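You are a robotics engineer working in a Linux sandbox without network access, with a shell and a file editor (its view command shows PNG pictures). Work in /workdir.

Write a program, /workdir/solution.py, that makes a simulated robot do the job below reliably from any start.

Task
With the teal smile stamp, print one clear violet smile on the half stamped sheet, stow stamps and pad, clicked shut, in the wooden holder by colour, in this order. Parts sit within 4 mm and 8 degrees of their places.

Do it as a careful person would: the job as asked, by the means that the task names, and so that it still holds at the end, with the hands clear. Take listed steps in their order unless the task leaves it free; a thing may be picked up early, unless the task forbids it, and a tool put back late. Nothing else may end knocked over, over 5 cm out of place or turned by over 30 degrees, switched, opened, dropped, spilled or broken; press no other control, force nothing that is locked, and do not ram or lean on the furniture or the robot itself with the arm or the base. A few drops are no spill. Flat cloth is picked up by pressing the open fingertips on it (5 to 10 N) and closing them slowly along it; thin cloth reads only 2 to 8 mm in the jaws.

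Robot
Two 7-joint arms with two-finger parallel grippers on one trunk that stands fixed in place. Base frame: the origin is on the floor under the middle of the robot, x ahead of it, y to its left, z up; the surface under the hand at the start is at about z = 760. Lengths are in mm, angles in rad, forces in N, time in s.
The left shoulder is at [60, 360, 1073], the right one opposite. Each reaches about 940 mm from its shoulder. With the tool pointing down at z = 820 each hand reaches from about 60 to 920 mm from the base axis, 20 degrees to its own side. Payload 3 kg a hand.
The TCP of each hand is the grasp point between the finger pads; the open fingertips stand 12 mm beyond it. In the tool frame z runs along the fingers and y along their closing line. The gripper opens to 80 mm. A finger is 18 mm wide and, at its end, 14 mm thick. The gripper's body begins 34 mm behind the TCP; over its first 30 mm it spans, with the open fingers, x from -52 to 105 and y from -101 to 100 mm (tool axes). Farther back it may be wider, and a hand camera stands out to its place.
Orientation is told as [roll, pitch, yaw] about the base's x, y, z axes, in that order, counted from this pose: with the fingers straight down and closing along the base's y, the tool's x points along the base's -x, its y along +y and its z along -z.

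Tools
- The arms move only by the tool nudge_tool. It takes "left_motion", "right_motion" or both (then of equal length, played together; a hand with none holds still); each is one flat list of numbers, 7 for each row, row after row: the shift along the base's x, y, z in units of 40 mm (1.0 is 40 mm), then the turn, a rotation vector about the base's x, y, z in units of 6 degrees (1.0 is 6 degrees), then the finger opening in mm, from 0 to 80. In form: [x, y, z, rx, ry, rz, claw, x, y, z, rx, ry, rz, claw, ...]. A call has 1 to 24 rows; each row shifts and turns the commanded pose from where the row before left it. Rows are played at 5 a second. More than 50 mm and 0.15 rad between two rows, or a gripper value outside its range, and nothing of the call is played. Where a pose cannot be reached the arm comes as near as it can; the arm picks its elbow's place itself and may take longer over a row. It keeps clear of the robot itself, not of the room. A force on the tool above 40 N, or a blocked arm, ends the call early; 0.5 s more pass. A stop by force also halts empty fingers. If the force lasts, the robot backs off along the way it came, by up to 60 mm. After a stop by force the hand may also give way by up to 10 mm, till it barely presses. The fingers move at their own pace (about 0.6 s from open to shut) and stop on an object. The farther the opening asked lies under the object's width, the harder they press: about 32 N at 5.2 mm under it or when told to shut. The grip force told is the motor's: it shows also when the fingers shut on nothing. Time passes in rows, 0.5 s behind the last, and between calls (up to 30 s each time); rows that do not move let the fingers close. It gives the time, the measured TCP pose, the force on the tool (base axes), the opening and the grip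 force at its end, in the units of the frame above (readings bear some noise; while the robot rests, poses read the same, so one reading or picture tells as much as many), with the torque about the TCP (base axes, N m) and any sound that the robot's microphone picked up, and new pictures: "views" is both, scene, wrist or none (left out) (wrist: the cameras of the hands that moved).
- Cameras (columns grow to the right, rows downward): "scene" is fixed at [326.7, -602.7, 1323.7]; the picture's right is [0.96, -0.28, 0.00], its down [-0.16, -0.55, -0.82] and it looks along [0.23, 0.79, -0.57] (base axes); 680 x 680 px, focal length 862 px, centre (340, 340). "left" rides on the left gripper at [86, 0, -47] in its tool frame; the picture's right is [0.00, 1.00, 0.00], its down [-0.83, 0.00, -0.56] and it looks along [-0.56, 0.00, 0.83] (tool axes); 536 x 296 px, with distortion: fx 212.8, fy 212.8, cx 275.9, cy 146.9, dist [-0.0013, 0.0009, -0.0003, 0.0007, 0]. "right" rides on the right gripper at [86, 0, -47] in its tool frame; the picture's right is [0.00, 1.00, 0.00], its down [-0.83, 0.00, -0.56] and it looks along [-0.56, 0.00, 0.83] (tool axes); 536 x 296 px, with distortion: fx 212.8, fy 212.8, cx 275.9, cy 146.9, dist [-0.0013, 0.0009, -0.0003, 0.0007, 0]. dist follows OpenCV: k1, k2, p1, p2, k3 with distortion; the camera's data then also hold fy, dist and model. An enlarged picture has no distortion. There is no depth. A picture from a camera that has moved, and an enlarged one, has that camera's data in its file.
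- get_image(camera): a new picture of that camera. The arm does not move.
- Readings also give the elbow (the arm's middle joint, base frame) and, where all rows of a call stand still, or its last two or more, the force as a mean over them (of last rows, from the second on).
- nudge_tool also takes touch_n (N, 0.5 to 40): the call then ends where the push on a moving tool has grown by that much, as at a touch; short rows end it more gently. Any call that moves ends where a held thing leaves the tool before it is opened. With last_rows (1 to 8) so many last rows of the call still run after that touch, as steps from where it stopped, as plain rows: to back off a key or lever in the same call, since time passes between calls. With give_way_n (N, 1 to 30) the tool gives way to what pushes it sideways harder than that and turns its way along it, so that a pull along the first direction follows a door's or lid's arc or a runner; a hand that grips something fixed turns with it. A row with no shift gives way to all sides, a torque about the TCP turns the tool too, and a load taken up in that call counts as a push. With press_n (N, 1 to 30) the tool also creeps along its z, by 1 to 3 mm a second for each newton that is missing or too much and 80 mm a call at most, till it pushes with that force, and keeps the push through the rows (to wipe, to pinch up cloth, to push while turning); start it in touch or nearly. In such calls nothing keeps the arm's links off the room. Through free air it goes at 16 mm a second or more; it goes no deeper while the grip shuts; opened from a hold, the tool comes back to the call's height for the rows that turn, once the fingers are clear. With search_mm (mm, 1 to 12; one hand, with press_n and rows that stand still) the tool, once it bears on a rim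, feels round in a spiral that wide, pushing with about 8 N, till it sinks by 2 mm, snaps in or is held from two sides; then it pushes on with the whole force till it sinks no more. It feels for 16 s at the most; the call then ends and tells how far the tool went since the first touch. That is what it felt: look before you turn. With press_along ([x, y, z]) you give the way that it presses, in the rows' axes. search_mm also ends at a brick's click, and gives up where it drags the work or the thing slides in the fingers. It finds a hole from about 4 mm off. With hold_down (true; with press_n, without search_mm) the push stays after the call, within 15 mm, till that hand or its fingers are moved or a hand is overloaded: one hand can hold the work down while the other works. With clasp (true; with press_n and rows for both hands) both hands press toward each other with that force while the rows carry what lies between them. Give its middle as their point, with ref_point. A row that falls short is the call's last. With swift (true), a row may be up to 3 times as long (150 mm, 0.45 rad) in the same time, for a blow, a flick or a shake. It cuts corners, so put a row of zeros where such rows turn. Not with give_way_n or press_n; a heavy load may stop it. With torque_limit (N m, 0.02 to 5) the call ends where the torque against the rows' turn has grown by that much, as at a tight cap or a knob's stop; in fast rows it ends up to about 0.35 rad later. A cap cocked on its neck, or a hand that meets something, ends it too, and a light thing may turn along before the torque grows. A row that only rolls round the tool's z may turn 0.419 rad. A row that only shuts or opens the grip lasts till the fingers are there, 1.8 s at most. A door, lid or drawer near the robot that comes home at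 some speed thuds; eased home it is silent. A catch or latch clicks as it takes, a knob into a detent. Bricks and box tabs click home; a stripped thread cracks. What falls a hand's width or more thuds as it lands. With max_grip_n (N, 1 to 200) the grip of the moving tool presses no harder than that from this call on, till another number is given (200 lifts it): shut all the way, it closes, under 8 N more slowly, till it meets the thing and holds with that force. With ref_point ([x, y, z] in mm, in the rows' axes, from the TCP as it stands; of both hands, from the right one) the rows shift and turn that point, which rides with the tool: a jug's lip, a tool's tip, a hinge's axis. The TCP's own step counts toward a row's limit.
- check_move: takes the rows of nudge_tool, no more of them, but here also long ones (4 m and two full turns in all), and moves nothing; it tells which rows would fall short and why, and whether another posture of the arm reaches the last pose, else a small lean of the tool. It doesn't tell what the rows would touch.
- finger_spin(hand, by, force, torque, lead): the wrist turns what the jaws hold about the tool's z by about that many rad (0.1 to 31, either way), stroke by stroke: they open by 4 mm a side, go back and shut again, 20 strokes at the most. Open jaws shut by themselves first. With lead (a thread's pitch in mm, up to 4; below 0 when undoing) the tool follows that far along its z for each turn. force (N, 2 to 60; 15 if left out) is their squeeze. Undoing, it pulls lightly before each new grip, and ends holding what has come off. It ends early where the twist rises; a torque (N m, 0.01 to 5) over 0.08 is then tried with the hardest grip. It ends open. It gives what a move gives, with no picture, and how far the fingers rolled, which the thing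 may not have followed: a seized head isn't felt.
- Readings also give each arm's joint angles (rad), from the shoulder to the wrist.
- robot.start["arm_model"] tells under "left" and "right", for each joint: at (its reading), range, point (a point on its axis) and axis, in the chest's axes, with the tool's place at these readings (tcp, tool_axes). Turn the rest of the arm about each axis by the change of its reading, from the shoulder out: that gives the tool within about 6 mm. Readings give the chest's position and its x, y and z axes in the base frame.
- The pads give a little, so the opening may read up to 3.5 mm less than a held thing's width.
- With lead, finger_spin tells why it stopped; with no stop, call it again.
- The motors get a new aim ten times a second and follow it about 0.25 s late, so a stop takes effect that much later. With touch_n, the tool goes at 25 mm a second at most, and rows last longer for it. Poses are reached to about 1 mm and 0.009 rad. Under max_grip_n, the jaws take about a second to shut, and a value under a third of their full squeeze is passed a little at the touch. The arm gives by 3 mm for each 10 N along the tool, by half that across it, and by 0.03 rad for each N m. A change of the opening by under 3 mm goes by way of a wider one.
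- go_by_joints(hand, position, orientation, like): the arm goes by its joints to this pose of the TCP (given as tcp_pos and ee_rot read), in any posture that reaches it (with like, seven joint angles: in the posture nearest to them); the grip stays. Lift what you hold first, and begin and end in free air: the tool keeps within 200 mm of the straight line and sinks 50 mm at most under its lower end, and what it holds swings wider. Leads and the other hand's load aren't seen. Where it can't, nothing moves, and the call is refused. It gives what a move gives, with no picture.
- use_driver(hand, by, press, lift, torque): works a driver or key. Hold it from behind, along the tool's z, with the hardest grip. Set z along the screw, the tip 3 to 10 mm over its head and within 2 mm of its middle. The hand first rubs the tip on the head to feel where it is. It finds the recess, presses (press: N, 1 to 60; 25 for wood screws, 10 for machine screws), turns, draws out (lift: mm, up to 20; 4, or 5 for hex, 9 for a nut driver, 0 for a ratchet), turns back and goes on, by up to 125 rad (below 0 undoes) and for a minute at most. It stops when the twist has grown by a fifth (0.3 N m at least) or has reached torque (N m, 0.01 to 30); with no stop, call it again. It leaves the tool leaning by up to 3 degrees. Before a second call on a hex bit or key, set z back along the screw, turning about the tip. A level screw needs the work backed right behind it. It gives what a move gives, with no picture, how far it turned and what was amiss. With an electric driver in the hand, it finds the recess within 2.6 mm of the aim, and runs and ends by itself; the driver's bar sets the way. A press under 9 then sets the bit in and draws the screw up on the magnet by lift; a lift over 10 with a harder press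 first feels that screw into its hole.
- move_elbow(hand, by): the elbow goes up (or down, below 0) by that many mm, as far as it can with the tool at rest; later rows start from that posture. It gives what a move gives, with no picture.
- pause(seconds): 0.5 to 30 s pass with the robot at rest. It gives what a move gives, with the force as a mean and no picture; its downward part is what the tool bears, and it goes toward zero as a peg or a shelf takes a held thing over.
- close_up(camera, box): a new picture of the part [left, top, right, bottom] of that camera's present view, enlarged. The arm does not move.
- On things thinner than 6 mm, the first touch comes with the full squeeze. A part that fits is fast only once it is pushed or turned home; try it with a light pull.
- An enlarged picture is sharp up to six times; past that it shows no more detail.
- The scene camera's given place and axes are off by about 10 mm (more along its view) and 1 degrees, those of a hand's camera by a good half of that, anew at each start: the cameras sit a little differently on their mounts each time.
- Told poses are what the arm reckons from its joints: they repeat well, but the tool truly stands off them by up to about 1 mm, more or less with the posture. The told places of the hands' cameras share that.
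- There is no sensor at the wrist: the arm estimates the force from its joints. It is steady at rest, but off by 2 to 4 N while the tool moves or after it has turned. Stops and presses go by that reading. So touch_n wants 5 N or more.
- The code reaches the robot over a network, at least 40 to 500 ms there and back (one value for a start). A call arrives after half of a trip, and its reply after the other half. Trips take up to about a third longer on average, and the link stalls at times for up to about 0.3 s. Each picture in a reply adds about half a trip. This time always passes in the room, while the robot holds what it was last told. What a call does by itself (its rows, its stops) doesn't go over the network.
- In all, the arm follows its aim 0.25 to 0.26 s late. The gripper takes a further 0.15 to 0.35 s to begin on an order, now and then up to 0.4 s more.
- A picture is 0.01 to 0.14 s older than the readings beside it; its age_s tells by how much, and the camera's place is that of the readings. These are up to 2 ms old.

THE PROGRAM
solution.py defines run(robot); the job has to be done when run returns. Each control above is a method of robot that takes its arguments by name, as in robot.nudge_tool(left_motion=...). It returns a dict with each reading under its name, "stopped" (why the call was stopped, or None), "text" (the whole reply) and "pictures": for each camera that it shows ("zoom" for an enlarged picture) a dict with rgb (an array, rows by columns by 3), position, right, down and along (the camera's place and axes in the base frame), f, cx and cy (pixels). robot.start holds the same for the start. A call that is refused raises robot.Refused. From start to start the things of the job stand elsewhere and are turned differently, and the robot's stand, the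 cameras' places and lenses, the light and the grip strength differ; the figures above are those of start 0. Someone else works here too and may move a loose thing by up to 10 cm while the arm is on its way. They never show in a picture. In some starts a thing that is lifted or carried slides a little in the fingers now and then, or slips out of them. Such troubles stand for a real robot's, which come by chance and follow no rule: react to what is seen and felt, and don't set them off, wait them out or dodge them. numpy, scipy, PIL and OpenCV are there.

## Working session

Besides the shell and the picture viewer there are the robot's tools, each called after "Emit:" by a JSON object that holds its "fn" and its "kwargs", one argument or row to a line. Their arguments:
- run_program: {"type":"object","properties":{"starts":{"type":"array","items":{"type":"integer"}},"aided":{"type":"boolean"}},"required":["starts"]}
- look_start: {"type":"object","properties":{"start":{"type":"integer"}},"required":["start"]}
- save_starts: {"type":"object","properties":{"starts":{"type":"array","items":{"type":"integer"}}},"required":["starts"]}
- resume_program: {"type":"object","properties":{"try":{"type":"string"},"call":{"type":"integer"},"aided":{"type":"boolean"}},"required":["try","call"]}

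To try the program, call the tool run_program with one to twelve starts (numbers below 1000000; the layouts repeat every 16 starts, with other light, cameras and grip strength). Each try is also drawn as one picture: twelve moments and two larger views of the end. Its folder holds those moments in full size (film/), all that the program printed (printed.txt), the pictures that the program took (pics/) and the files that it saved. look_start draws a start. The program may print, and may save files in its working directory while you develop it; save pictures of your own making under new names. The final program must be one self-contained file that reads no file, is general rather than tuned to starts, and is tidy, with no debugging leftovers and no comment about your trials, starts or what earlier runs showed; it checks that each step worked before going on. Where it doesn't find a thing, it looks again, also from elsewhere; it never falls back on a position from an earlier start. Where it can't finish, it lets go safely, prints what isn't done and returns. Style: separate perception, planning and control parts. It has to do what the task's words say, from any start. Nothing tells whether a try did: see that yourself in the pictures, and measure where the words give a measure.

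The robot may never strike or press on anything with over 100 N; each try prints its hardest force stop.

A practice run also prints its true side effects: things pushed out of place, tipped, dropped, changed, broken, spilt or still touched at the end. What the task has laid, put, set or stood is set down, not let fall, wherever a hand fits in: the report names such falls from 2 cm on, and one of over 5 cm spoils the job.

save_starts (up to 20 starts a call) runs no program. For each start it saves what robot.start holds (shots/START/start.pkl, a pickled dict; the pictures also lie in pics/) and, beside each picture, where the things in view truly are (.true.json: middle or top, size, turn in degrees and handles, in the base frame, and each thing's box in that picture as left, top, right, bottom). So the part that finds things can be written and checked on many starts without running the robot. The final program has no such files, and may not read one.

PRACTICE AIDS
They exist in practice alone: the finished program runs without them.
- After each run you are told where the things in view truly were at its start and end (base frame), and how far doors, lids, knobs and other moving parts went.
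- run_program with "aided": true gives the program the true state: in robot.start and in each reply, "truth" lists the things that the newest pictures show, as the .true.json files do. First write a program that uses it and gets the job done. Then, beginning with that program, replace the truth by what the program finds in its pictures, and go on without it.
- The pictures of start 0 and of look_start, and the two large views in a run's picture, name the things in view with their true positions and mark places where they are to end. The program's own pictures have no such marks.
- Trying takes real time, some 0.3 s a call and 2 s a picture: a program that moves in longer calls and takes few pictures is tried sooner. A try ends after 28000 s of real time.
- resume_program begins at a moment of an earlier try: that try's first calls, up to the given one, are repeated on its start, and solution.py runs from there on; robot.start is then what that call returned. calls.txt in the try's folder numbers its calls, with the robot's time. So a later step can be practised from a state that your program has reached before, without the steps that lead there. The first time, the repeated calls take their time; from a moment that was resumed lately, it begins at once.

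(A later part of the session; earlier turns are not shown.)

View /workdir/v/z.png

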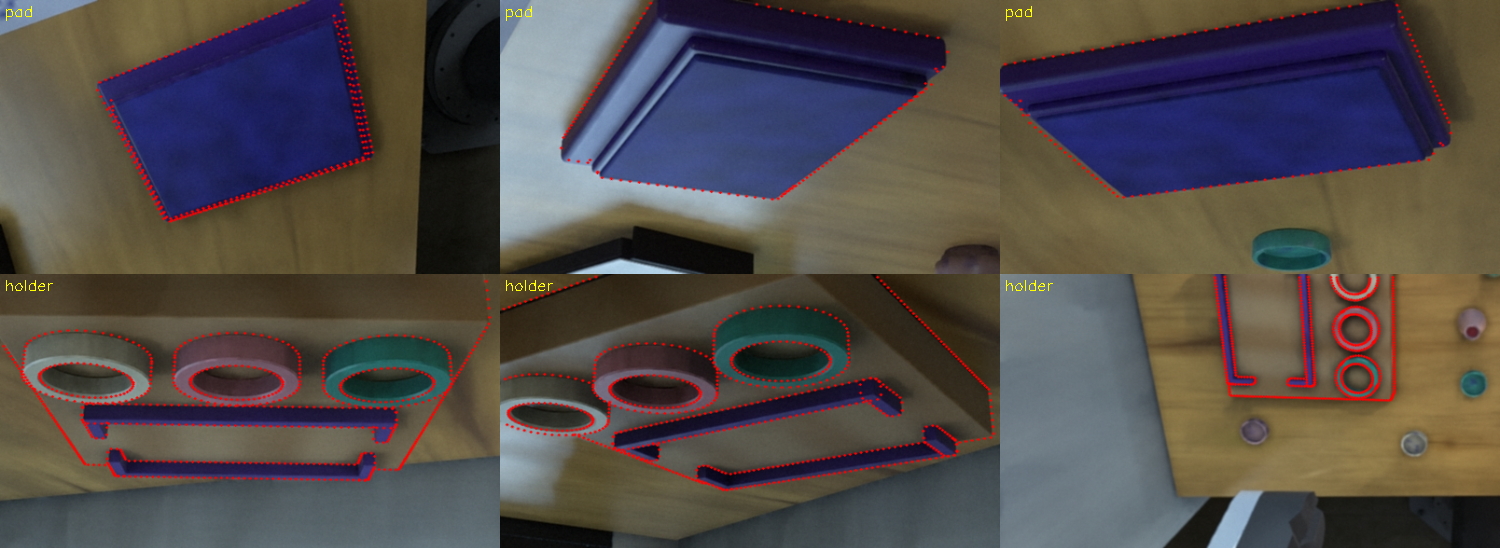

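```bash
cd /workdir && ls && wc -l src/*.py && cat src/00_head.py src/10_solids.py
```

```text
armt.py
ba.pkl
ba.py
base_x.py
dims.py
fcal.py
kin_t.py
lay.py
mont.py
mz.py
ortho.py
pics
runs
shots
solution.py
src
start0
v
   83 src/00_head.py
  124 src/10_solids.py
  177 src/20_view.py
   88 src/30_chain.py
  472 total
"""Print a violet smile with the teal stamp, shut stamps and pad, and stow them in the holder.

The file has five parts: geometry, perception, planning, control and the job itself.
Lengths are in mm and angles in rad, unless a name or a comment says degrees.
"""
import itertools
from collections import namedtuple

import cv2
import numpy as np
from scipy.spatial.transform import Rotation

# ======================================================================================
# Geometry
# ======================================================================================

UP = np.array([0.0, 0.0, 1.0])
FINGERS_DOWN = np.diag([-1.0, 1.0, -1.0])


def unit(v):
    return v / np.maximum(np.linalg.norm(v, axis=-1, keepdims=True), 1e-9)


def turn(rotvec):
    return Rotation.from_rotvec(rotvec).as_matrix()


def turn_between(first, second):
    """The rotation vector, in base axes, that takes the first orientation to the second."""
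    return Rotation.from_matrix(second @ np.swapaxes(first, -1, -2)).as_rotvec()


def wrap(angle, period=2 * np.pi):
    return (angle + period / 2) % period - period / 2


def tool_axes(yaw, lean):
    """Axes of a tool that faces along yaw; with lean > 0 its fingers point away from its camera."""
    return turn([0, 0, yaw]) @ turn([0, -lean, 0]) @ FINGERS_DOWN


class Pose:
    """A rigid placement: origin p and axes R."""

    def __init__(self, p=(0, 0, 0), R=None):
        self.p = np.array(p, float)
        self.R = np.eye(3) if R is None else np.array(R, float)

    @staticmethod
    def flat(x, y, z, yaw=0.0):
        return Pose([x, y, z], turn([0, 0, yaw]))

    def __matmul__(self, other):
        return Pose(self.p + self.R @ other.p, self.R @ other.R)

    def __call__(self, points):
        return np.asarray(points, float) @ self.R.T + self.p

    def inverse(self):
        return Pose(-self.R.T @ self.p, self.R.T)

    def shifted(self, shift):
        return Pose(self.p + shift, self.R)

    def raised(self, height):
        return self.shifted(height * UP)

    def at_height(self, z):
        return self.raised(z - self.p[2])

    @property
    def yaw(self):
        return np.arctan2(self.R[1, 0], self.R[0, 0])

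    @property
    def tilt(self):
        return np.arccos(np.clip(self.R[2, 2], -1, 1))


def grid(xs, ys, zs):
    return np.array(list(itertools.product(xs, ys, zs)), float)


# ======================================================================================
# Perception: shapes
# ======================================================================================


def segment(start, end, spacing):
    """Points along a straight edge, and the edge's direction at each."""
    start, end = np.array(start, float), np.array(end, float)
    count = max(1, int(np.linalg.norm(end - start) / spacing))
    points = start + np.outer((np.arange(count) + 0.5) / count, end - start)
    return points, np.tile(unit(end - start), (count, 1))


def stacked(pairs):
    return tuple(np.vstack(part) for part in zip(*pairs))


class Block:
    """A box with rounded edges; with crisp_top its top face stands out from its sides."""

    def __init__(self, x, y, z, rounding=0.0, crisp_top=False):
        self.low, self.high = np.sort(np.array([x, y, z], float), axis=1).T
        self.rounding = rounding
        self.hull = grid(*zip(self.low, self.high))
        centre, half = (self.low + self.high) / 2, (self.high - self.low) / 2 - rounding
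        edges = []
        for axis, first, second in itertools.product(range(3), (-1, 1), (-1, 1)):
            along, a, b = np.roll(np.eye(3), -axis, 0) * [[1], [first], [second]]
            points, ways = segment(centre + (a + b - along) * half, centre + (a + b + along) * half, 2.5)
            edges.append((points, ways, np.tile(a, (len(points), 1)), np.tile(b, (len(points), 1))))
        self.points, self.ways, self.face_a, self.face_b = stacked(edges)
        self.crisp = crisp_top & (self.face_a[:, 2] + self.face_b[:, 2] > 0)

    def edges(self, eye):
        sight = eye - self.points
        sees_a, sees_b = (sight * self.face_a).sum(1) > 0, (sight * self.face_b).sum(1) > 0
        corner = unit(self.face_a + self.face_b)
        out = unit(np.cross(sight, self.ways))
        out = np.where((sees_a & sees_b)[:, None], corner, out * np.sign((out * corner).sum(1))[:, None])
        keep = (sees_a != sees_b) | (self.crisp & sees_a & sees_b)
        return (self.points + self.rounding * out)[keep], self.ways[keep]

    def contains(self, points):
        inset = 0.05 + 0.5 * self.rounding
        return ((points > self.low + inset) & (points < self.high - inset)).all(-1)


class Round:
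    """A body of revolution. Its profile of (radius, z) runs up the outside, then down the inside."""

    def __init__(self, outside, inside, centre=(0, 0), rims=()):
        self.outside, self.inside = np.array(outside, float), np.array(inside, float)
        self.centre = np.array([*centre, 0.0])
        corners = np.vstack([[0, self.outside[0, 1]], self.outside, self.inside])
        self.corners, self.rims = corners[1:-1], np.array(rims, float).reshape(-1, 2)
        self.starts, self.runs = corners[:-1], np.diff(corners, axis=0)
        self.normals = unit(self.runs[:, ::-1] * [1, -1])
        self.angles = np.linspace(0, 2 * np.pi, 48, endpoint=False)
        self.hull = np.vstack([self._circle(r, z, self.angles[::4])[0] for r, z in self.outside])

    def _circle(self, radius, z, angles):
        out = np.stack([np.cos(angles), np.sin(angles), 0 * angles], 1)
        return self.centre + radius * out + z * UP, np.cross(UP, out)

    def edges(self, eye):
        eye = eye - self.centre
        far, bearing = max(np.hypot(*eye[:2]), 1e-3), np.arctan2(eye[1], eye[0])
        level = self.normals[:, 1] * eye[2] - (self.normals * self.starts).sum(1)
        swing = self.normals[:, 0] * far
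        faces = level[:, None] + swing[:, None] * np.cos(self.angles - bearing) > 0
        found = [self._circle(r, z, self.angles) for r, z in self.rims]
        for (r, z), below, above in zip(self.corners, faces[:-1], faces[1:]):
            if not (np.abs(self.rims - [r, z]).sum(1) < 0.5).any():
                found.append(self._circle(r, z, self.angles[below != above]))
        for start, run, a, b in zip(self.starts, self.runs, level, swing):
            if abs(a) < abs(b):
                limb = bearing + np.arccos(-a / b) * np.array([-1, 1])
                ends = zip(self._circle(*start, limb)[0], self._circle(*(start + run), limb)[0])
                found += [segment(low, high, 1.2) for low, high in ends]
        return stacked(found)

    def contains(self, points):
        radius, z = np.linalg.norm((points - self.centre)[..., :2], axis=-1), points[..., 2]
        outer = np.interp(z, self.outside[:, 1], self.outside[:, 0], left=0, right=0)
        inner = np.interp(z, self.inside[::-1, 1], self.inside[::-1, 0], left=-1)
        return (radius < outer - 0.15) & (radius > inner + 0.15)


class Shape:
    """A thing as a set of solids; its origin lies in the middle of its underside."""

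    RAY_STEPS = np.array([0.5, 1, 1.6, 2.3, 3, 4, 5, 6.5, 8, 10, 12, 15, 19, 24, 30])[:, None, None]

    def __init__(self, *solids):
        self.solids = solids
        self.hull = np.vstack([solid.hull for solid in solids])
        self.height = self.hull[:, 2].max()

    def edges(self, eye):
        """Points and directions of the edges that can be seen from eye."""
        points, ways = stacked(solid.edges(eye) for solid in self.solids)
        rays = points + self.RAY_STEPS * unit(eye - points)
        seen = ~np.any([solid.contains(rays) for solid in self.solids], axis=(0, 1))
        return points[seen], ways[seen]


class Fingers:
    """The edges of the open fingers that a hand's camera sees, in the tool frame."""

    LINES = [((8.74, 1, -4.88), (8.74, 7, -4.88)), ((-8.76, 1, -4.8), (-8.76, 7, -4.8)),
             ((3, -0.1, -4.66), (7.5, -0.1, -4.66)), ((-3, -0.03, -4.56), (-7.5, -0.03, -4.56)),
             ((8.4, 9.41, -4), (8.4, 9.41, 8)), ((8.4, 14.29, -4), (8.4, 14.24, 8)),
             ((8.9, 16, -6.1), (8.9, 21.76, -15.1)), ((9, 8.22, -6), (9, 13.9, -15)),
             ((-9.6, 8.67, -6.1), (-9.7, 11.5, -11.17)), ((7.4, 1, 11.45), (7.4, 8, 11.45))]

    def __init__(self, opening):
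        lines = np.array(self.LINES, float) + [0, opening / 2, 0]
        both = np.vstack([lines + [0.16, 0.1, 0.1], lines * [1, -1, 1] + [-0.22, 0.1, 0.1]])
        self.points, self.ways = stacked(segment(*line, 0.7) for line in both)

    def edges(self, eye):
        return self.points, self.ways
```

```bash
cd /workdir && cat src/20_view.py src/30_chain.py
```

```text
# ======================================================================================
# Perception: pictures and the fitting of shapes to them
# ======================================================================================

Fit = namedtuple("Fit", "pose support seen")


class View:
    """A picture without distortion, with the pose of its camera (x right, y down, z along)."""

    def __init__(self, picture, pose):
        self.pose, self.f = pose, picture["f"]
        self.centre = np.array([picture["cx"], picture["cy"]]) - 0.5
        self.rgb = np.ascontiguousarray(picture["rgb"], np.uint8)
        if picture.get("dist") is not None:
            ideal = np.array([[self.f, 0, self.centre[0]], [0, self.f, self.centre[1]], [0, 0, 1]])
            real = ideal.copy()
            real[1, 1] = picture["fy"]
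            self.rgb = cv2.undistort(self.rgb, real, np.array(picture["dist"], float), None, ideal)
        self.size = np.array(self.rgb.shape[1::-1])
        level = max(float(np.median(self.rgb)), 10.0)
        self.tones = cv2.GaussianBlur(self.rgb.astype(np.float32) / level, (0, 0), 0.8)
        self.free = np.ones(self.rgb.shape[:2], np.uint8)
        self.free[:3] = self.free[-3:] = self.free[:, :3] = self.free[:, -3:] = 0
        self._edge_maps = {}

    def project(self, points):
        local = (np.asarray(points) - self.pose.p) @ self.pose.R
        return local[..., :2] / np.maximum(local[..., 2:], 1.0) * self.f + self.centre

    def onto(self, pixels, z):
        """Where the rays through these pixels meet the level z."""
        flat = (np.asarray(pixels, float) - self.centre) / self.f
        rays = np.concatenate([flat, np.ones_like(flat[..., :1])], -1) @ self.pose.R.T
        return self.pose.p + rays * (z - self.pose.p[2]) / np.minimum(rays[..., 2:], -1e-3)

    def scale(self, point):
        """Pixels for each mm at this point."""
        return self.f / max((point - self.pose.p) @ self.pose.R[:, 2], 20.0)

    def outline(self, points):
        return cv2.convexHull(np.clip(self.project(points), -5000, 5000).round().astype(np.int32))

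    def hide(self, points):
        """Mark the part of the picture that the hull of these points covers as unusable."""
        outline = self.outline(points)
        cv2.fillConvexPoly(self.free, outline, 0)
        cv2.polylines(self.free, [outline], True, 0, 5)

    @staticmethod
    def sample(image, pixels, how=cv2.INTER_LINEAR):
        pixels = np.clip(pixels, -9, 9999).astype(np.float32)
        return cv2.remap(image, pixels if pixels.ndim == 3 else pixels[None], None, how)

    def shows(self, points):
        if not len(points):
            return np.zeros(0, bool)
        return self.sample(self.free, self.project(points), cv2.INTER_NEAREST)[0] > 0

    def trace(self, shape, pose):
        """The shape's usable edge points in its own frame, their pixels and normals, and their share of all."""
        points, ways = shape.edges(pose.inverse()(self.pose.p))
        keep = self.shows(pose(points))
        pixels = self.project(pose(points[keep]))
        along = unit(self.project(pose(points[keep] + 0.1 * ways[keep])) - pixels)
        return points[keep], pixels, along[:, ::-1] * [1, -1], keep.sum() / max(len(keep), 1)

    def edge_maps(self, shrink):
        """Edge strength from 0 to 1 for eight directions of the normal, in the shrunk picture."""
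        if shrink not in self._edge_maps:
            small = cv2.resize(self.tones, None, fx=1 / shrink, fy=1 / shrink, interpolation=cv2.INTER_AREA)
            light = cv2.GaussianBlur(small.mean(2), (0, 0), 2)[..., None] + 0.25
            gx, gy = (cv2.Sobel(small, cv2.CV_32F, *order) / (8 * light) for order in ((1, 0), (0, 1)))
            slopes = [np.linalg.norm(gx * np.cos(a) + gy * np.sin(a), axis=2) for a in np.arange(8) * np.pi / 8]
            slopes = np.maximum(np.array(slopes) - np.roll(slopes, 4, 0), 0)
            self._edge_maps[shrink] = (slopes ** 2 / (slopes ** 2 + 0.03 ** 2)).astype(np.float32)
        return self._edge_maps[shrink]

    def nearest_edges(self, pixels, normals, reach):
        """For each point: how far along its normal the likeliest edge lies, and that edge's strength."""
        step = 0.5
        offsets = np.arange(-int(reach / step) - 3, int(reach / step) + 4) * step
        lines = pixels[:, None] + offsets[:, None] * normals[:, None]
        aside = (normals[:, ::-1] * [1, -1])[:, None]
        left, middle, right = (self.sample(self.tones, lines + k * aside) for k in (-1.5, 0, 1.5))
        tones = (left + middle + right) / 3
        slope = np.linalg.norm(tones[:, 4:] - tones[:, :-4], axis=2) / 2
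        across = np.linalg.norm(right - left, axis=2)[:, 3:-3] / 3
        before, peak, after = slope[:, :-2], slope[:, 1:-1], slope[:, 2:]
        contrast = np.maximum(peak - across, 0) / (tones[:, 3:-3].mean(2) + 0.25)
        strength = contrast ** 2 / (contrast ** 2 + 0.025 ** 2) * ((peak >= before) & (peak > after))
        offsets = offsets[3:-3]
        appeal = strength * np.sqrt(peak) * np.exp(-0.5 * (offsets / reach) ** 2)
        best = (np.arange(len(pixels)), appeal.argmax(1))
        bend = np.minimum(before[best] - 2 * peak[best] + after[best], -1e-6)
        return offsets[best[1]] + step * np.clip(0.5 * (before[best] - after[best]) / bend, -1, 1), strength[best]


def best_shift(view, shape, pose, reach):
    """The shift in pixels, within reach mm, that lays the shape's edges best on the picture's; and its score."""
    _, pixels, normals, _ = view.trace(shape, pose)
    if len(pixels) < 12:
        return np.zeros(2), 0.0
    scale = view.scale(pose.p)
    shrink = int(np.clip(round(scale / 2.5), 1, 4))
    span = int(reach * scale / shrink) + 1
    maps = np.pad(view.edge_maps(shrink), ((0, 0), (span, span + 2), (span, span + 2)))
    ways = np.round(np.arctan2(normals[:, 1], normals[:, 0]) * 8 / np.pi).astype(int) % 8
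    total = np.zeros((2 * span + 1, 2 * span + 1), np.float32)
    for way, (u, v) in zip(ways, np.round((pixels + 0.5) / shrink - 0.5).astype(int)):
        total += maps[way, v:v + 2 * span + 1, u:u + 2 * span + 1]
    row, column = np.unravel_index(total.argmax(), total.shape)
    return (np.array([column, row]) - span) * float(shrink), total.max() / len(pixels)


def slide_to_edges(view, shape, poses, reach):
    """The best of these poses after each has slid, at its own level, to where it fits best."""
    tried = [(best_shift(view, shape, pose, reach), pose) for pose in poses]
    (shift, _), pose = max(tried, key=lambda entry: entry[0][1])
    middle = pose([0, 0, shape.height / 2])
    return pose.shifted(view.onto(view.project(middle) + shift, middle[2]) - middle)


def fit_shape(views, shape, pose, freedom, reaches=(1.5, 1.0, 0.6, 0.4)):
    """Refine a pose on the pictures' edges. freedom: how far it may be off, along and about x, y, z."""
    prior, freedom = pose, np.array(freedom, float)
    support = seen = 0.0
    for reach in reaches:
        marks = []
        for view in views:
            points, pixels, normals, share = view.trace(shape, pose)
            if len(points) >= 6:
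                window = max(reach * view.scale(pose.p), 1.5)
                offset, strength = view.nearest_edges(pixels, normals, window)
                marks.append((view, points, pixels + offset[:, None] * normals, normals, strength, window, share))
        if not marks:
            return Fit(pose, 0.0, 0.0)
        for _ in range(4):
            rows = [np.diag(1 / freedom)]
            misses = [np.r_[prior.p - pose.p, turn_between(pose.R, prior.R)] / freedom]
            backing = []
            for view, points, targets, normals, strength, window, _ in marks:
                placed = pose(points)
                pixels = view.project(placed)
                miss = ((targets - pixels) * normals).sum(1)
                push = np.stack([((view.project(placed + 0.01 * e) - pixels) * normals).sum(1) for e in np.eye(3)], 1)
                weight = np.sqrt(strength / (1 + (miss / max(0.3 * window, 0.5)) ** 2))
                rows.append(100 * np.hstack([push, np.cross(placed - pose.p, push)]) * weight[:, None])
                misses.append(miss * weight)
                backing.append((strength > 0.3) & (np.abs(miss) < max(0.3 * view.scale(pose.p), 0.8)))
            change = np.linalg.lstsq(np.vstack(rows), np.concatenate(misses), rcond=None)[0]
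            pose = Pose(pose.p + change[:3], turn(change[3:]) @ pose.R)
        support, seen = np.concatenate(backing).mean(), max(mark[-1] for mark in marks)
    return Fit(pose, support, seen)


def find_mount(pictures, told, opening):
    """Where a hand's camera truly sits in the tool frame, from close-ups of the two open fingers."""
    fingers = Fingers(opening)
    views = [View(picture, told) for picture in pictures]
    fits = []
    for depth in (-9, -3, 3, 9):
        guess = Pose(depth * told.R[:, 2])
        tips, rays = [], []
        for view, side in zip(views, (-1, 1)):
            tips.append(np.array([4, side * (opening / 2 + 7), -2]))
            pixel = view.project(guess(tips[-1])) + best_shift(view, fingers, guess, 16)[0]
            rays.append(np.append((pixel - view.centre) / view.f, 1))
        gap = rays[1] - rays[0]
        middle = told(np.mean(rays, 0) * np.linalg.norm(tips[1] - tips[0]) / np.linalg.norm(gap))
        R = turn(np.arctan2(gap[1], gap[0]) * told.R[:, 2])
        guess = Pose(middle - R @ np.mean(tips, 0), R)
        fits.append(fit_shape(views, fingers, guess, [9, 9, 9, 0.03, 0.03, 0.03], (1.0, 0.7, 0.4, 0.25, 0.2)))
    best = max(fits, key=lambda fit: fit.support)
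    return best.pose.inverse() @ told, best.support


# ======================================================================================
# Planning
# ======================================================================================

Posture = namedtuple("Posture", "p R points axes link_R link_t")


def gripper_points():
    """Points on the gripper's body and cameras, in the tool frame."""
    along = np.linspace(-101, 101, 19)
    body = [grid([-17, -6, 6, 17], along, [-34]), grid([-24, 24], along, [-48]),
            grid([-29, 29], along, [-66]), grid([-32, 32], [-104, 0, 104], [-100])]
    back_box = grid([-52, -40], [-22, -11, 0, 11, 22], [-52, -96])
    camera = Pose([86, 0, -47], turn([0, -0.594, 0]))
    cube = camera(grid([-17, -6, 6, 17], [-18, -6, 6, 18], [2, -30]))
    return np.vstack(body + [back_box, cube])


def finger_points(opening):
    """Points on both fingers, in the tool frame."""
    one = np.vstack([grid([-9, 0, 9], [0, 7, 14], [12, 0]), grid([-10, 0, 10], [16], [-10]),
                     grid([-10, 0, 10], [26], [-22])]) + [0, opening / 2, 0]
    return np.vstack([one, one * [1, -1, 1]])


GRIPPER_POINTS = gripper_points()


class Chain:
    """Kinematics of one arm for batches of joint angles, with its links as spheres."""

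    def __init__(self, model, chest):
        self.at = np.array(model["at"])
        self.range = np.array(model["range"])
        self.points = chest(model["point"])
        self.axes = unit(np.array(model["axis"])) @ chest.R.T
        self.tool = chest @ Pose(model["tcp"], Rotation.from_matrix(np.array(model["tool_axes"]).T).as_matrix())
        self.shoulder = self.points[0]
        self.cross = np.array([np.cross(np.eye(3), axis) for axis in self.axes])
        links, centres, radii = zip(*self._spheres())
        self.sphere_links, self.sphere_centres, self.sphere_radii = list(links), np.array(centres), np.array(radii)

    def _spheres(self):
        inward = -np.sign(self.shoulder[1])
        upper, elbow, wrist = self.points[2], self.points[3], self.points[4]
        fore = self.axes[4] * np.sign(self.axes[4] @ (wrist - elbow))
        hinge, side = inward * self.axes[3], inward * self.axes[5]
        return [(2, upper - 70 * unit(upper - self.shoulder), 62),
                (2, elbow + 55 * hinge, 58), (2, elbow, 58), (3, elbow - 28 * hinge, 58), (3, elbow - 55 * hinge, 58),
                (3, (elbow + wrist - 300 * fore) / 2 - 25 * hinge, 60), (3, wrist - 300 * fore, 58),
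                (4, wrist - 260 * fore, 57), (4, wrist - 220 * fore, 57),
                (4, wrist - 165 * fore + 35 * side, 55), (4, wrist - 110 * fore + 55 * side, 53),
                (4, wrist - 55 * fore + 70 * side, 53), (4, wrist + 80 * side, 54), (4, wrist + 35 * side, 54),
                (5, wrist, 53), (5, self.tool([0, 0, -245]), 54), (5, self.tool([0, 0, -190]), 50),
                (6, self.tool([0, 0, -140]), 48), (6, self.tool([0, -72 * inward, -122]), 36)]

    def forward(self, q):
        count = len(q)
        R, t = np.tile(np.eye(3), (count, 1, 1)), np.zeros((count, 3))
        points, axes, link_R, link_t = [], [], [], []
        for angle, point, axis, K in zip((q - self.at).T, self.points, self.axes, self.cross):
            points.append(R @ point + t)
            axes.append(R @ axis)
            angle = angle[:, None, None]
            R = R @ (np.eye(3) + np.sin(angle) * K + (1 - np.cos(angle)) * (K @ K))
            t = points[-1] - R @ point
            link_R.append(R)
            link_t.append(t)
        return Posture(R @ self.tool.p + t, R @ self.tool.R, *(np.stack(a, 1) for a in (points, axes, link_R, link_t)))

    def follow(self, q, p, R, rounds=4):
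        """Least-motion inverse kinematics, as the arm does it. Gives joints, posture and the miss in mm."""
        for remaining in range(rounds, -1, -1):
            now = self.forward(q)
            miss = np.hstack([(p - now.p) / 1000, turn_between(now.R, R)])
            if not remaining:
                break
            lever = np.cross(now.axes, now.p[:, None] - now.points) / 1000
            Jt = np.concatenate([lever, now.axes], 2)
            step = (Jt @ np.linalg.solve(Jt.transpose(0, 2, 1) @ Jt + 2e-5 * np.eye(6), miss[..., None]))[..., 0]
            q = q + step / np.maximum(1, np.abs(step).max(1, keepdims=True) / 0.3)
        return q, now, np.linalg.norm(miss * [1000, 1000, 1000, 200, 200, 200], axis=1)

    def spheres(self, posture):
        R, t = posture.link_R[:, self.sphere_links], posture.link_t[:, self.sphere_links]
        return np.einsum("nkij,kj->nki", R, self.sphere_centres) + t
```

```bash
cd /workdir && cat base_x.py mz.py lay.py && python3 lay.py
```

```text
import numpy as np, cv2, pickle, time
from scipy.spatial.transform import Rotation as Rot
R0=np.diag([-1.,1,-1])
SHORT={'teal smile stamp':'Ts','pink wink stamp':'Ps','cream heart stamp':'Cs','cover of the teal stamp':'Tc','cover of the pink stamp':'Pc','cover of the cream stamp':'Cc','violet ink pad':'pad','lid of the violet ink pad':'lid','wooden stamp holder':'hold','half stamped sheet':'sheet'}
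def ori(yaw,lean=0):
    return Rot.from_euler('z',yaw,degrees=True).as_matrix()@Rot.from_euler('y',-lean,degrees=True).as_matrix()@R0
class X:
    def __init__(s,robot):
        s.r=robot; s.last=robot.start; s.T={}; s.log=[]; s.take(robot.start)
        s.p={h:np.array(s.last[h+'_tcp_pos']) for h in('left','right')}
        s.R={h:s.rot(h) for h in('left','right')}
        s.w={h:80 for h in('left','right')}
    def rot(s,h): return Rot.from_euler('xyz',s.last[h+'_ee_rot']).as_matrix()@R0
    def take(s,r,tag=''):
        if 'left_tcp_pos' in r: s.last=r
        tr=r.get('truth')
        if tr:
            if isinstance(tr,dict): tr=tr.get('things',[])
            for t in tr: s.T[SHORT.get(t['name'],t['name'])]=t
        s.log.append((tag,r))
        return r
    def sync(s,h):
        s.p[h]=np.array(s.last[h+'_tcp_pos']); s.R[h]=s.rot(h)
    def go(s,h,p=None,R=None,w=None,step=35,n=None,tail=0,show=False,**k):
        p=s.p[h] if p is None else np.array(p,float); R=s.R[h] if R is None else R
        if w is not None: s.w[h]=w
        d=p-s.p[h]; rv=Rot.from_matrix(R@s.R[h].T).as_rotvec()
        n=n or max(1,int(np.ceil(max(np.linalg.norm(d)/step,np.linalg.norm(rv)/0.13))))
        rows=[list(d/n/40)+list(np.degrees(rv)/n/6)+[s.w[h]]]*n+[[0]*6+[s.w[h]]]*tail
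        for i in range(0,len(rows),24):
            r=s.take(s.r.nudge_tool(**{h+'_motion':[float(v) for q in rows[i:i+24] for v in q]},**k))
            if r['stopped']: break
        s.p[h]=p; s.R[h]=R
        if r['stopped'] or 'press_n' in k or np.linalg.norm(p-r[h+'_tcp_pos'])>4: s.sync(h)
        if show: print(r['text'])
        else: print(h,'t',r['t'],'aim',np.round(p,1),'at',r[h+'_tcp_pos'],r[h+'_ee_rot'],'F',r[h+'_ft_force'],'w',r[h+'_width'],r[h+'_gripper_force'],(r['stopped'] or '')[:70],{a:b for a,b in r.items() if not a.startswith(('left','right','chest','stopped')) and a not in('t','text','stopped','pictures','truth')})
        return r
    def up(s,h,dz=40):
        s.go(h,s.p[h]+[0,0,dz],tail=2); s.sync(h)
    def fine(s,h,p,R=None):
        R=s.R[h] if R is None else R
        s.go(h,p,R,tail=2)
        for i in range(2):
            s.sync(h); s.go(h,p,R,tail=1)
    def img(s,c,tag=''): return s.take(s.r.get_image(camera=c),tag)['pictures'][c]
    def zoom(s,c,pic,P,half,tag=''):
        d=np.array(P)-pic['position']; z=d@pic['along']; u=pic['cx']+pic['f']*(d@pic['right'])/z; v=pic['cy']+pic['f']*(d@pic['down'])/z
        r=half*pic['f']/z; H,W=pic['rgb'].shape[:2]
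        box=[int(max(0,u-r)),int(max(0,v-r)),int(min(W,u+r)),int(min(H,v+r))]
        return s.take(s.r.close_up(camera=c,box=box),tag)
    def save(s): pickle.dump(s.log,open('log.pkl','wb'))
import sys,pickle,numpy as np,cv2
def montage(ims,out,cell=450,cols=3):
    cs=[]
    for t,im in ims:
        s=cell/max(im.shape[:2]); im=cv2.resize(np.ascontiguousarray(im[:,:,::-1]),None,fx=s,fy=s,interpolation=cv2.INTER_AREA if s<1 else cv2.INTER_CUBIC)
        c=np.zeros((cell,cell,3),np.uint8); c[:im.shape[0],:im.shape[1]]=im[:cell,:cell]; cv2.putText(c,str(t),(4,16),0,.5,(0,255,255),1); cs.append((c,im.shape[0]))
    while len(cs)%cols: cs.append((np.zeros((cell,cell,3),np.uint8),1))
    cv2.imwrite(out,np.vstack([np.hstack([c for c,_ in cs[i:i+cols]])[:max(h for _,h in cs[i:i+cols])] for i in range(0,len(cs),cols)]))
if __name__=='__main__':
    L=pickle.load(open(sys.argv[1]+'/log.pkl','rb'))
    ims=[(f'{i} {t}',r['pictures']['zoom']['rgb']) for i,(t,r) in enumerate(L) if 'zoom' in r.get('pictures',{})]
    print([(t,im.shape) for t,im in ims])
    montage(ims,'v/z.png',int(sys.argv[2]) if len(sys.argv)>2 else 450,int(sys.argv[3]) if len(sys.argv)>3 else 3)
import pickle,numpy as np,json,glob
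short={'teal smile stamp':'Ts','pink wink stamp':'Ps','cream heart stamp':'Cs','cover of the teal stamp':'Tc','cover of the pink stamp':'Pc','cover of the cream stamp':'Cc','violet ink pad':'pad','lid of the violet ink pad':'lid','wooden stamp holder':'hold','half stamped sheet':'sheet'}
for s in range(16):
    T={}
    for f in glob.glob(f'shots/{s}/pics/*.true.json'):
        for t in json.load(open(f))['things']: T[short.get(t['name'],t['name'])]=t
    d=pickle.load(open(f'shots/{s}/start.pkl','rb'))
    print(s,' '.join(f"{k}({T[k]['centre'][0]:.0f},{T[k]['centre'][1]:.0f}"+(f",{T[k]['yaw']:.0f})" if k in('pad','lid','hold') else ')') for k in short.values() if k in T),'z',T['pad']['foot_top_z'],[k for k in T if k not in short.values()])
    p=d['pictures']
    print('   L',d['left_tcp_pos'],'R',d['right_tcp_pos'],'cam',p['scene']['position'],p['scene']['f'],p['scene']['rgb'].shape,p['right']['f'],p['right']['rgb'].shape,np.round(p['right']['position']-d['right_tcp_pos']),d['chest position'])
0 Ts(705,24) Ps(603,53) Cs(776,46) Tc(518,15) Pc(505,193) Cc(545,95) pad(518,-92,100) lid(692,-47,-102) hold(682,191,-112) sheet(623,-241) z [760.0, 772.0] []
   L [426.8, 230.0, 1095.9] R [620.4, -123.8, 1023.9] cam [ 326.7 -602.7 1323.7] 862.0 (680, 680, 3) 212.8 (296, 536, 3) [-86.   0.  47.] [-0.1, -0.2, 1073.0]
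1 Ts(789,-122) Ps(705,-128) Cs(889,-113) Tc(657,-111) Pc(630,-20) Cc(596,-127) pad(658,-233,-78) lid(798,-207,-108) hold(762,31,-88) sheet(723,-391) z [760.0, 772.0] []
   L [464.6, 139.2, 1055.4] R [539.9, -329.0, 1008.7] cam [ 879.8 -681.3 1410.8] 720.3 (680, 680, 3) 212.8 (296, 536, 3) [-86.   0.  47.] [0.1, -0.1, 1073.2]
2 Ts(741,19) Ps(685,38) Cs(874,192) Tc(623,36) Pc(572,256) Cc(558,96) pad(645,-65,-15) lid(798,-73,-83) hold(685,187,-92) sheet(673,-241) z [760.0, 772.0] []
   L [432.1, 220.2, 1051.5] R [506.5, -122.9, 1015.5] cam [ 855.3 -953.9 1499.3] 934.1 (680, 680, 3) 212.8 (296, 536, 3) [-85.  -0.  46.] [0.1, 0.0, 1073.0]
3 Ts(805,-163) Ps(647,-172) Cs(893,-95) Tc(576,-155) Pc(553,55) Cc(597,-83) pad(636,-260,-93) lid(809,-253,-95) hold(736,10,-144) sheet(673,-441) z [760.0, 772.0] []
   L [401.7, 84.7, 1055.7] R [544.2, -355.8, 1025.7] cam [ 754.9 -728.  1486.3] 732.1 (680, 680, 3) 212.8 (296, 536, 3) [-86.  -0.  47.] [0.2, 0.1, 1073.1]
4 Ts(748,-116) Ps(690,-96) Cs(795,-138) Tc(597,-132) Pc(586,11) Cc(660,-159) pad(608,-252,-59) lid(820,-262,-81) hold(738,39,142) sheet(673,-441) z [760.0, 772.0] []
   L [401.7, 86.3, 1039.3] R [602.9, -327.1, 1030.2] cam [ 887.3 -635.1 1504.4] 711.0 (680, 680, 3) 212.8 (296, 536, 3) [-86.   0.  47.] [0.0, 0.1, 1073.0]
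5 Ts(774,39) Ps(616,32) Cs(838,41) Tc(563,37) Pc(571,243) Cc(575,113) pad(614,-74,-123) lid(762,-59,-76) hold(726,191,-103) sheet(673,-241) z [760.0, 772.0] []
   L [404.4, 268.1, 1085.5] R [673.0, -189.8, 1034.0] cam [ 371.  -500.7 1476.6] 934.1 (680, 680, 3) 212.8 (296, 536, 3) [-85.   0.  46.] [-0.0, -0.1, 1072.9]
6 Ts(732,11) Ps(669,25) Cs(828,12) Tc(568,40) Pc(586,256) Cc(595,121) pad(583,-57,-92) lid(786,-68,-105) hold(763,157,-47) sheet(673,-241) z [760.0, 772.0] []
   L [416.4, 248.7, 1038.8] R [645.2, -256.1, 1053.5] cam [ 996.5  202.4 1558.4] 867.5 (680, 680, 3) 212.8 (296, 536, 3) [-86.  -0.  47.] [-0.2, -0.0, 1073.0]
7 Ts(754,-72) Ps(696,-58) Cs(848,-41) Tc(544,-67) Pc(558,126) Cc(545,17) pad(607,-150,-95) lid(812,-150,-103) hold(717,141,128) sheet(673,-341) z [760.0, 772.0] []
   L [382.4, 149.7, 1062.0] R [612.7, -240.0, 1093.2] cam [ 898.5 -487.9 1525. ] 704.6 (680, 680, 3) 212.8 (296, 536, 3) [-85.  -0.  46.] [0.1, 0.0, 1072.8]
8 Ts(771,66) Ps(638,68) Cs(859,185) Tc(513,88) Pc(490,243) Cc(510,160) pad(573,3,-96) lid(754,-6,-81) hold(677,186,-92) sheet(623,-191) z [760.0, 772.0] []
   L [408.9, 261.1, 1090.0] R [672.8, -153.3, 1091.7] cam [ 865.  -989.8 2061.7] 934.1 (680, 680, 3) 212.8 (296, 536, 3) [-86.  -0.  47.] [-0.1, 0.1, 1073.0]
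9 Ts(749,-72) Ps(669,-74) Cs(873,-50) Tc(605,-57) Pc(600,99) Cc(557,15) pad(589,-144,-93) lid(735,-144,-90) hold(754,50,-104) sheet(673,-341) z [760.0, 772.0] []
   L [376.1, 164.7, 1058.3] R [574.9, -222.9, 1094.8] cam [ 570.2 -701.6 1439.9] 782.0 (680, 680, 3) 212.8 (296, 536, 3) [-85.  -0.  47.] [0.0, 0.0, 1072.9]
10 Ts(741,37) Ps(683,44) Cs(813,57) Tc(596,26) Pc(671,281) Cc(541,13) pad(633,-59,-105) lid(789,-59,-99) hold(694,162,-95) sheet(673,-241) z [760.0, 772.0] []
   L [425.8, 232.6, 1055.3] R [535.9, -176.6, 1085.0] cam [ 843.8 -566.2 1366.5] 753.7 (680, 680, 3) 212.8 (296, 536, 3) [-86.   0.  47.] [-0.1, -0.0, 1073.1]
11 Ts(751,-72) Ps(665,-85) Cs(875,-75) Tc(586,-60) Pc(550,147) Cc(585,19) pad(571,-167,-136) lid(745,-166,70) hold(781,81,90) sheet(673,-341) z [760.0, 772.0] []
   L [462.4, 147.4, 1083.2] R [581.3, -203.5, 1074.1] cam [ 745.1 -601.  1475.7] 739.3 (680, 680, 3) 212.8 (296, 536, 3) [-86.  -0.  47.] [-0.1, -0.1, 1073.1]
12 Ts(732,208) Ps(625,195) Cs(880,224) Tc(528,169) Pc(497,273) Cc(552,271) pad(553,96,-98) lid(723,112,-89) hold(710,343,-148) sheet(623,-91) z [760.0, 772.0] []
   L [408.6, 361.6, 1089.8] R [484.6, 6.7, 1036.1] cam [ 847.8 -208.5 1551.4] 724.3 (680, 680, 3) 212.8 (296, 536, 3) [-86.   0.  47.] [-0.1, 0.1, 1073.1]
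13 Ts(738,-3) Ps(659,10) Cs(835,-40) Tc(574,2) Pc(679,234) Cc(595,46) pad(585,-112,-76) lid(744,-122,-81) hold(782,127,-90) sheet(673,-291) z [760.0, 772.0] []
   L [415.3, 250.3, 1056.1] R [521.0, -214.6, 1105.6] cam [ 906.9 -543.3 1434.6] 729.0 (680, 680, 3) 212.8 (296, 536, 3) [-86.   0.  47.] [0.0, 0.0, 1072.8]
14 Ts(776,24) Ps(698,28) Cs(882,20) Tc(552,142) Pc(572,277) Cc(612,165) pad(618,-58,-61) lid(745,-68,1) hold(739,178,-104) sheet(673,-241) z [760.0, 772.0] []
   L [417.1, 247.6, 1077.5] R [589.2, -200.1, 1044.1] cam [ 938.7 -497.4 1419.2] 738.5 (680, 680, 3) 212.8 (296, 536, 3) [-86.  -0.  47.] [-0.1, -0.0, 1073.2]
15 Ts(697,23) Ps(640,49) Cs(753,66) Tc(544,18) Pc(531,209) Cc(551,91) pad(577,-68,-112) lid(734,-78,-98) hold(701,230,-10) sheet(623,-241) z [760.0, 772.0] []
   L [338.5, 232.2, 1034.0] R [603.8, -220.3, 1027.3] cam [ 892.3 -355.4 1513.3] 736.5 (680, 680, 3) 212.8 (296, 536, 3) [-86.   0.  47.] [0.1, 0.0, 1072.9]
```

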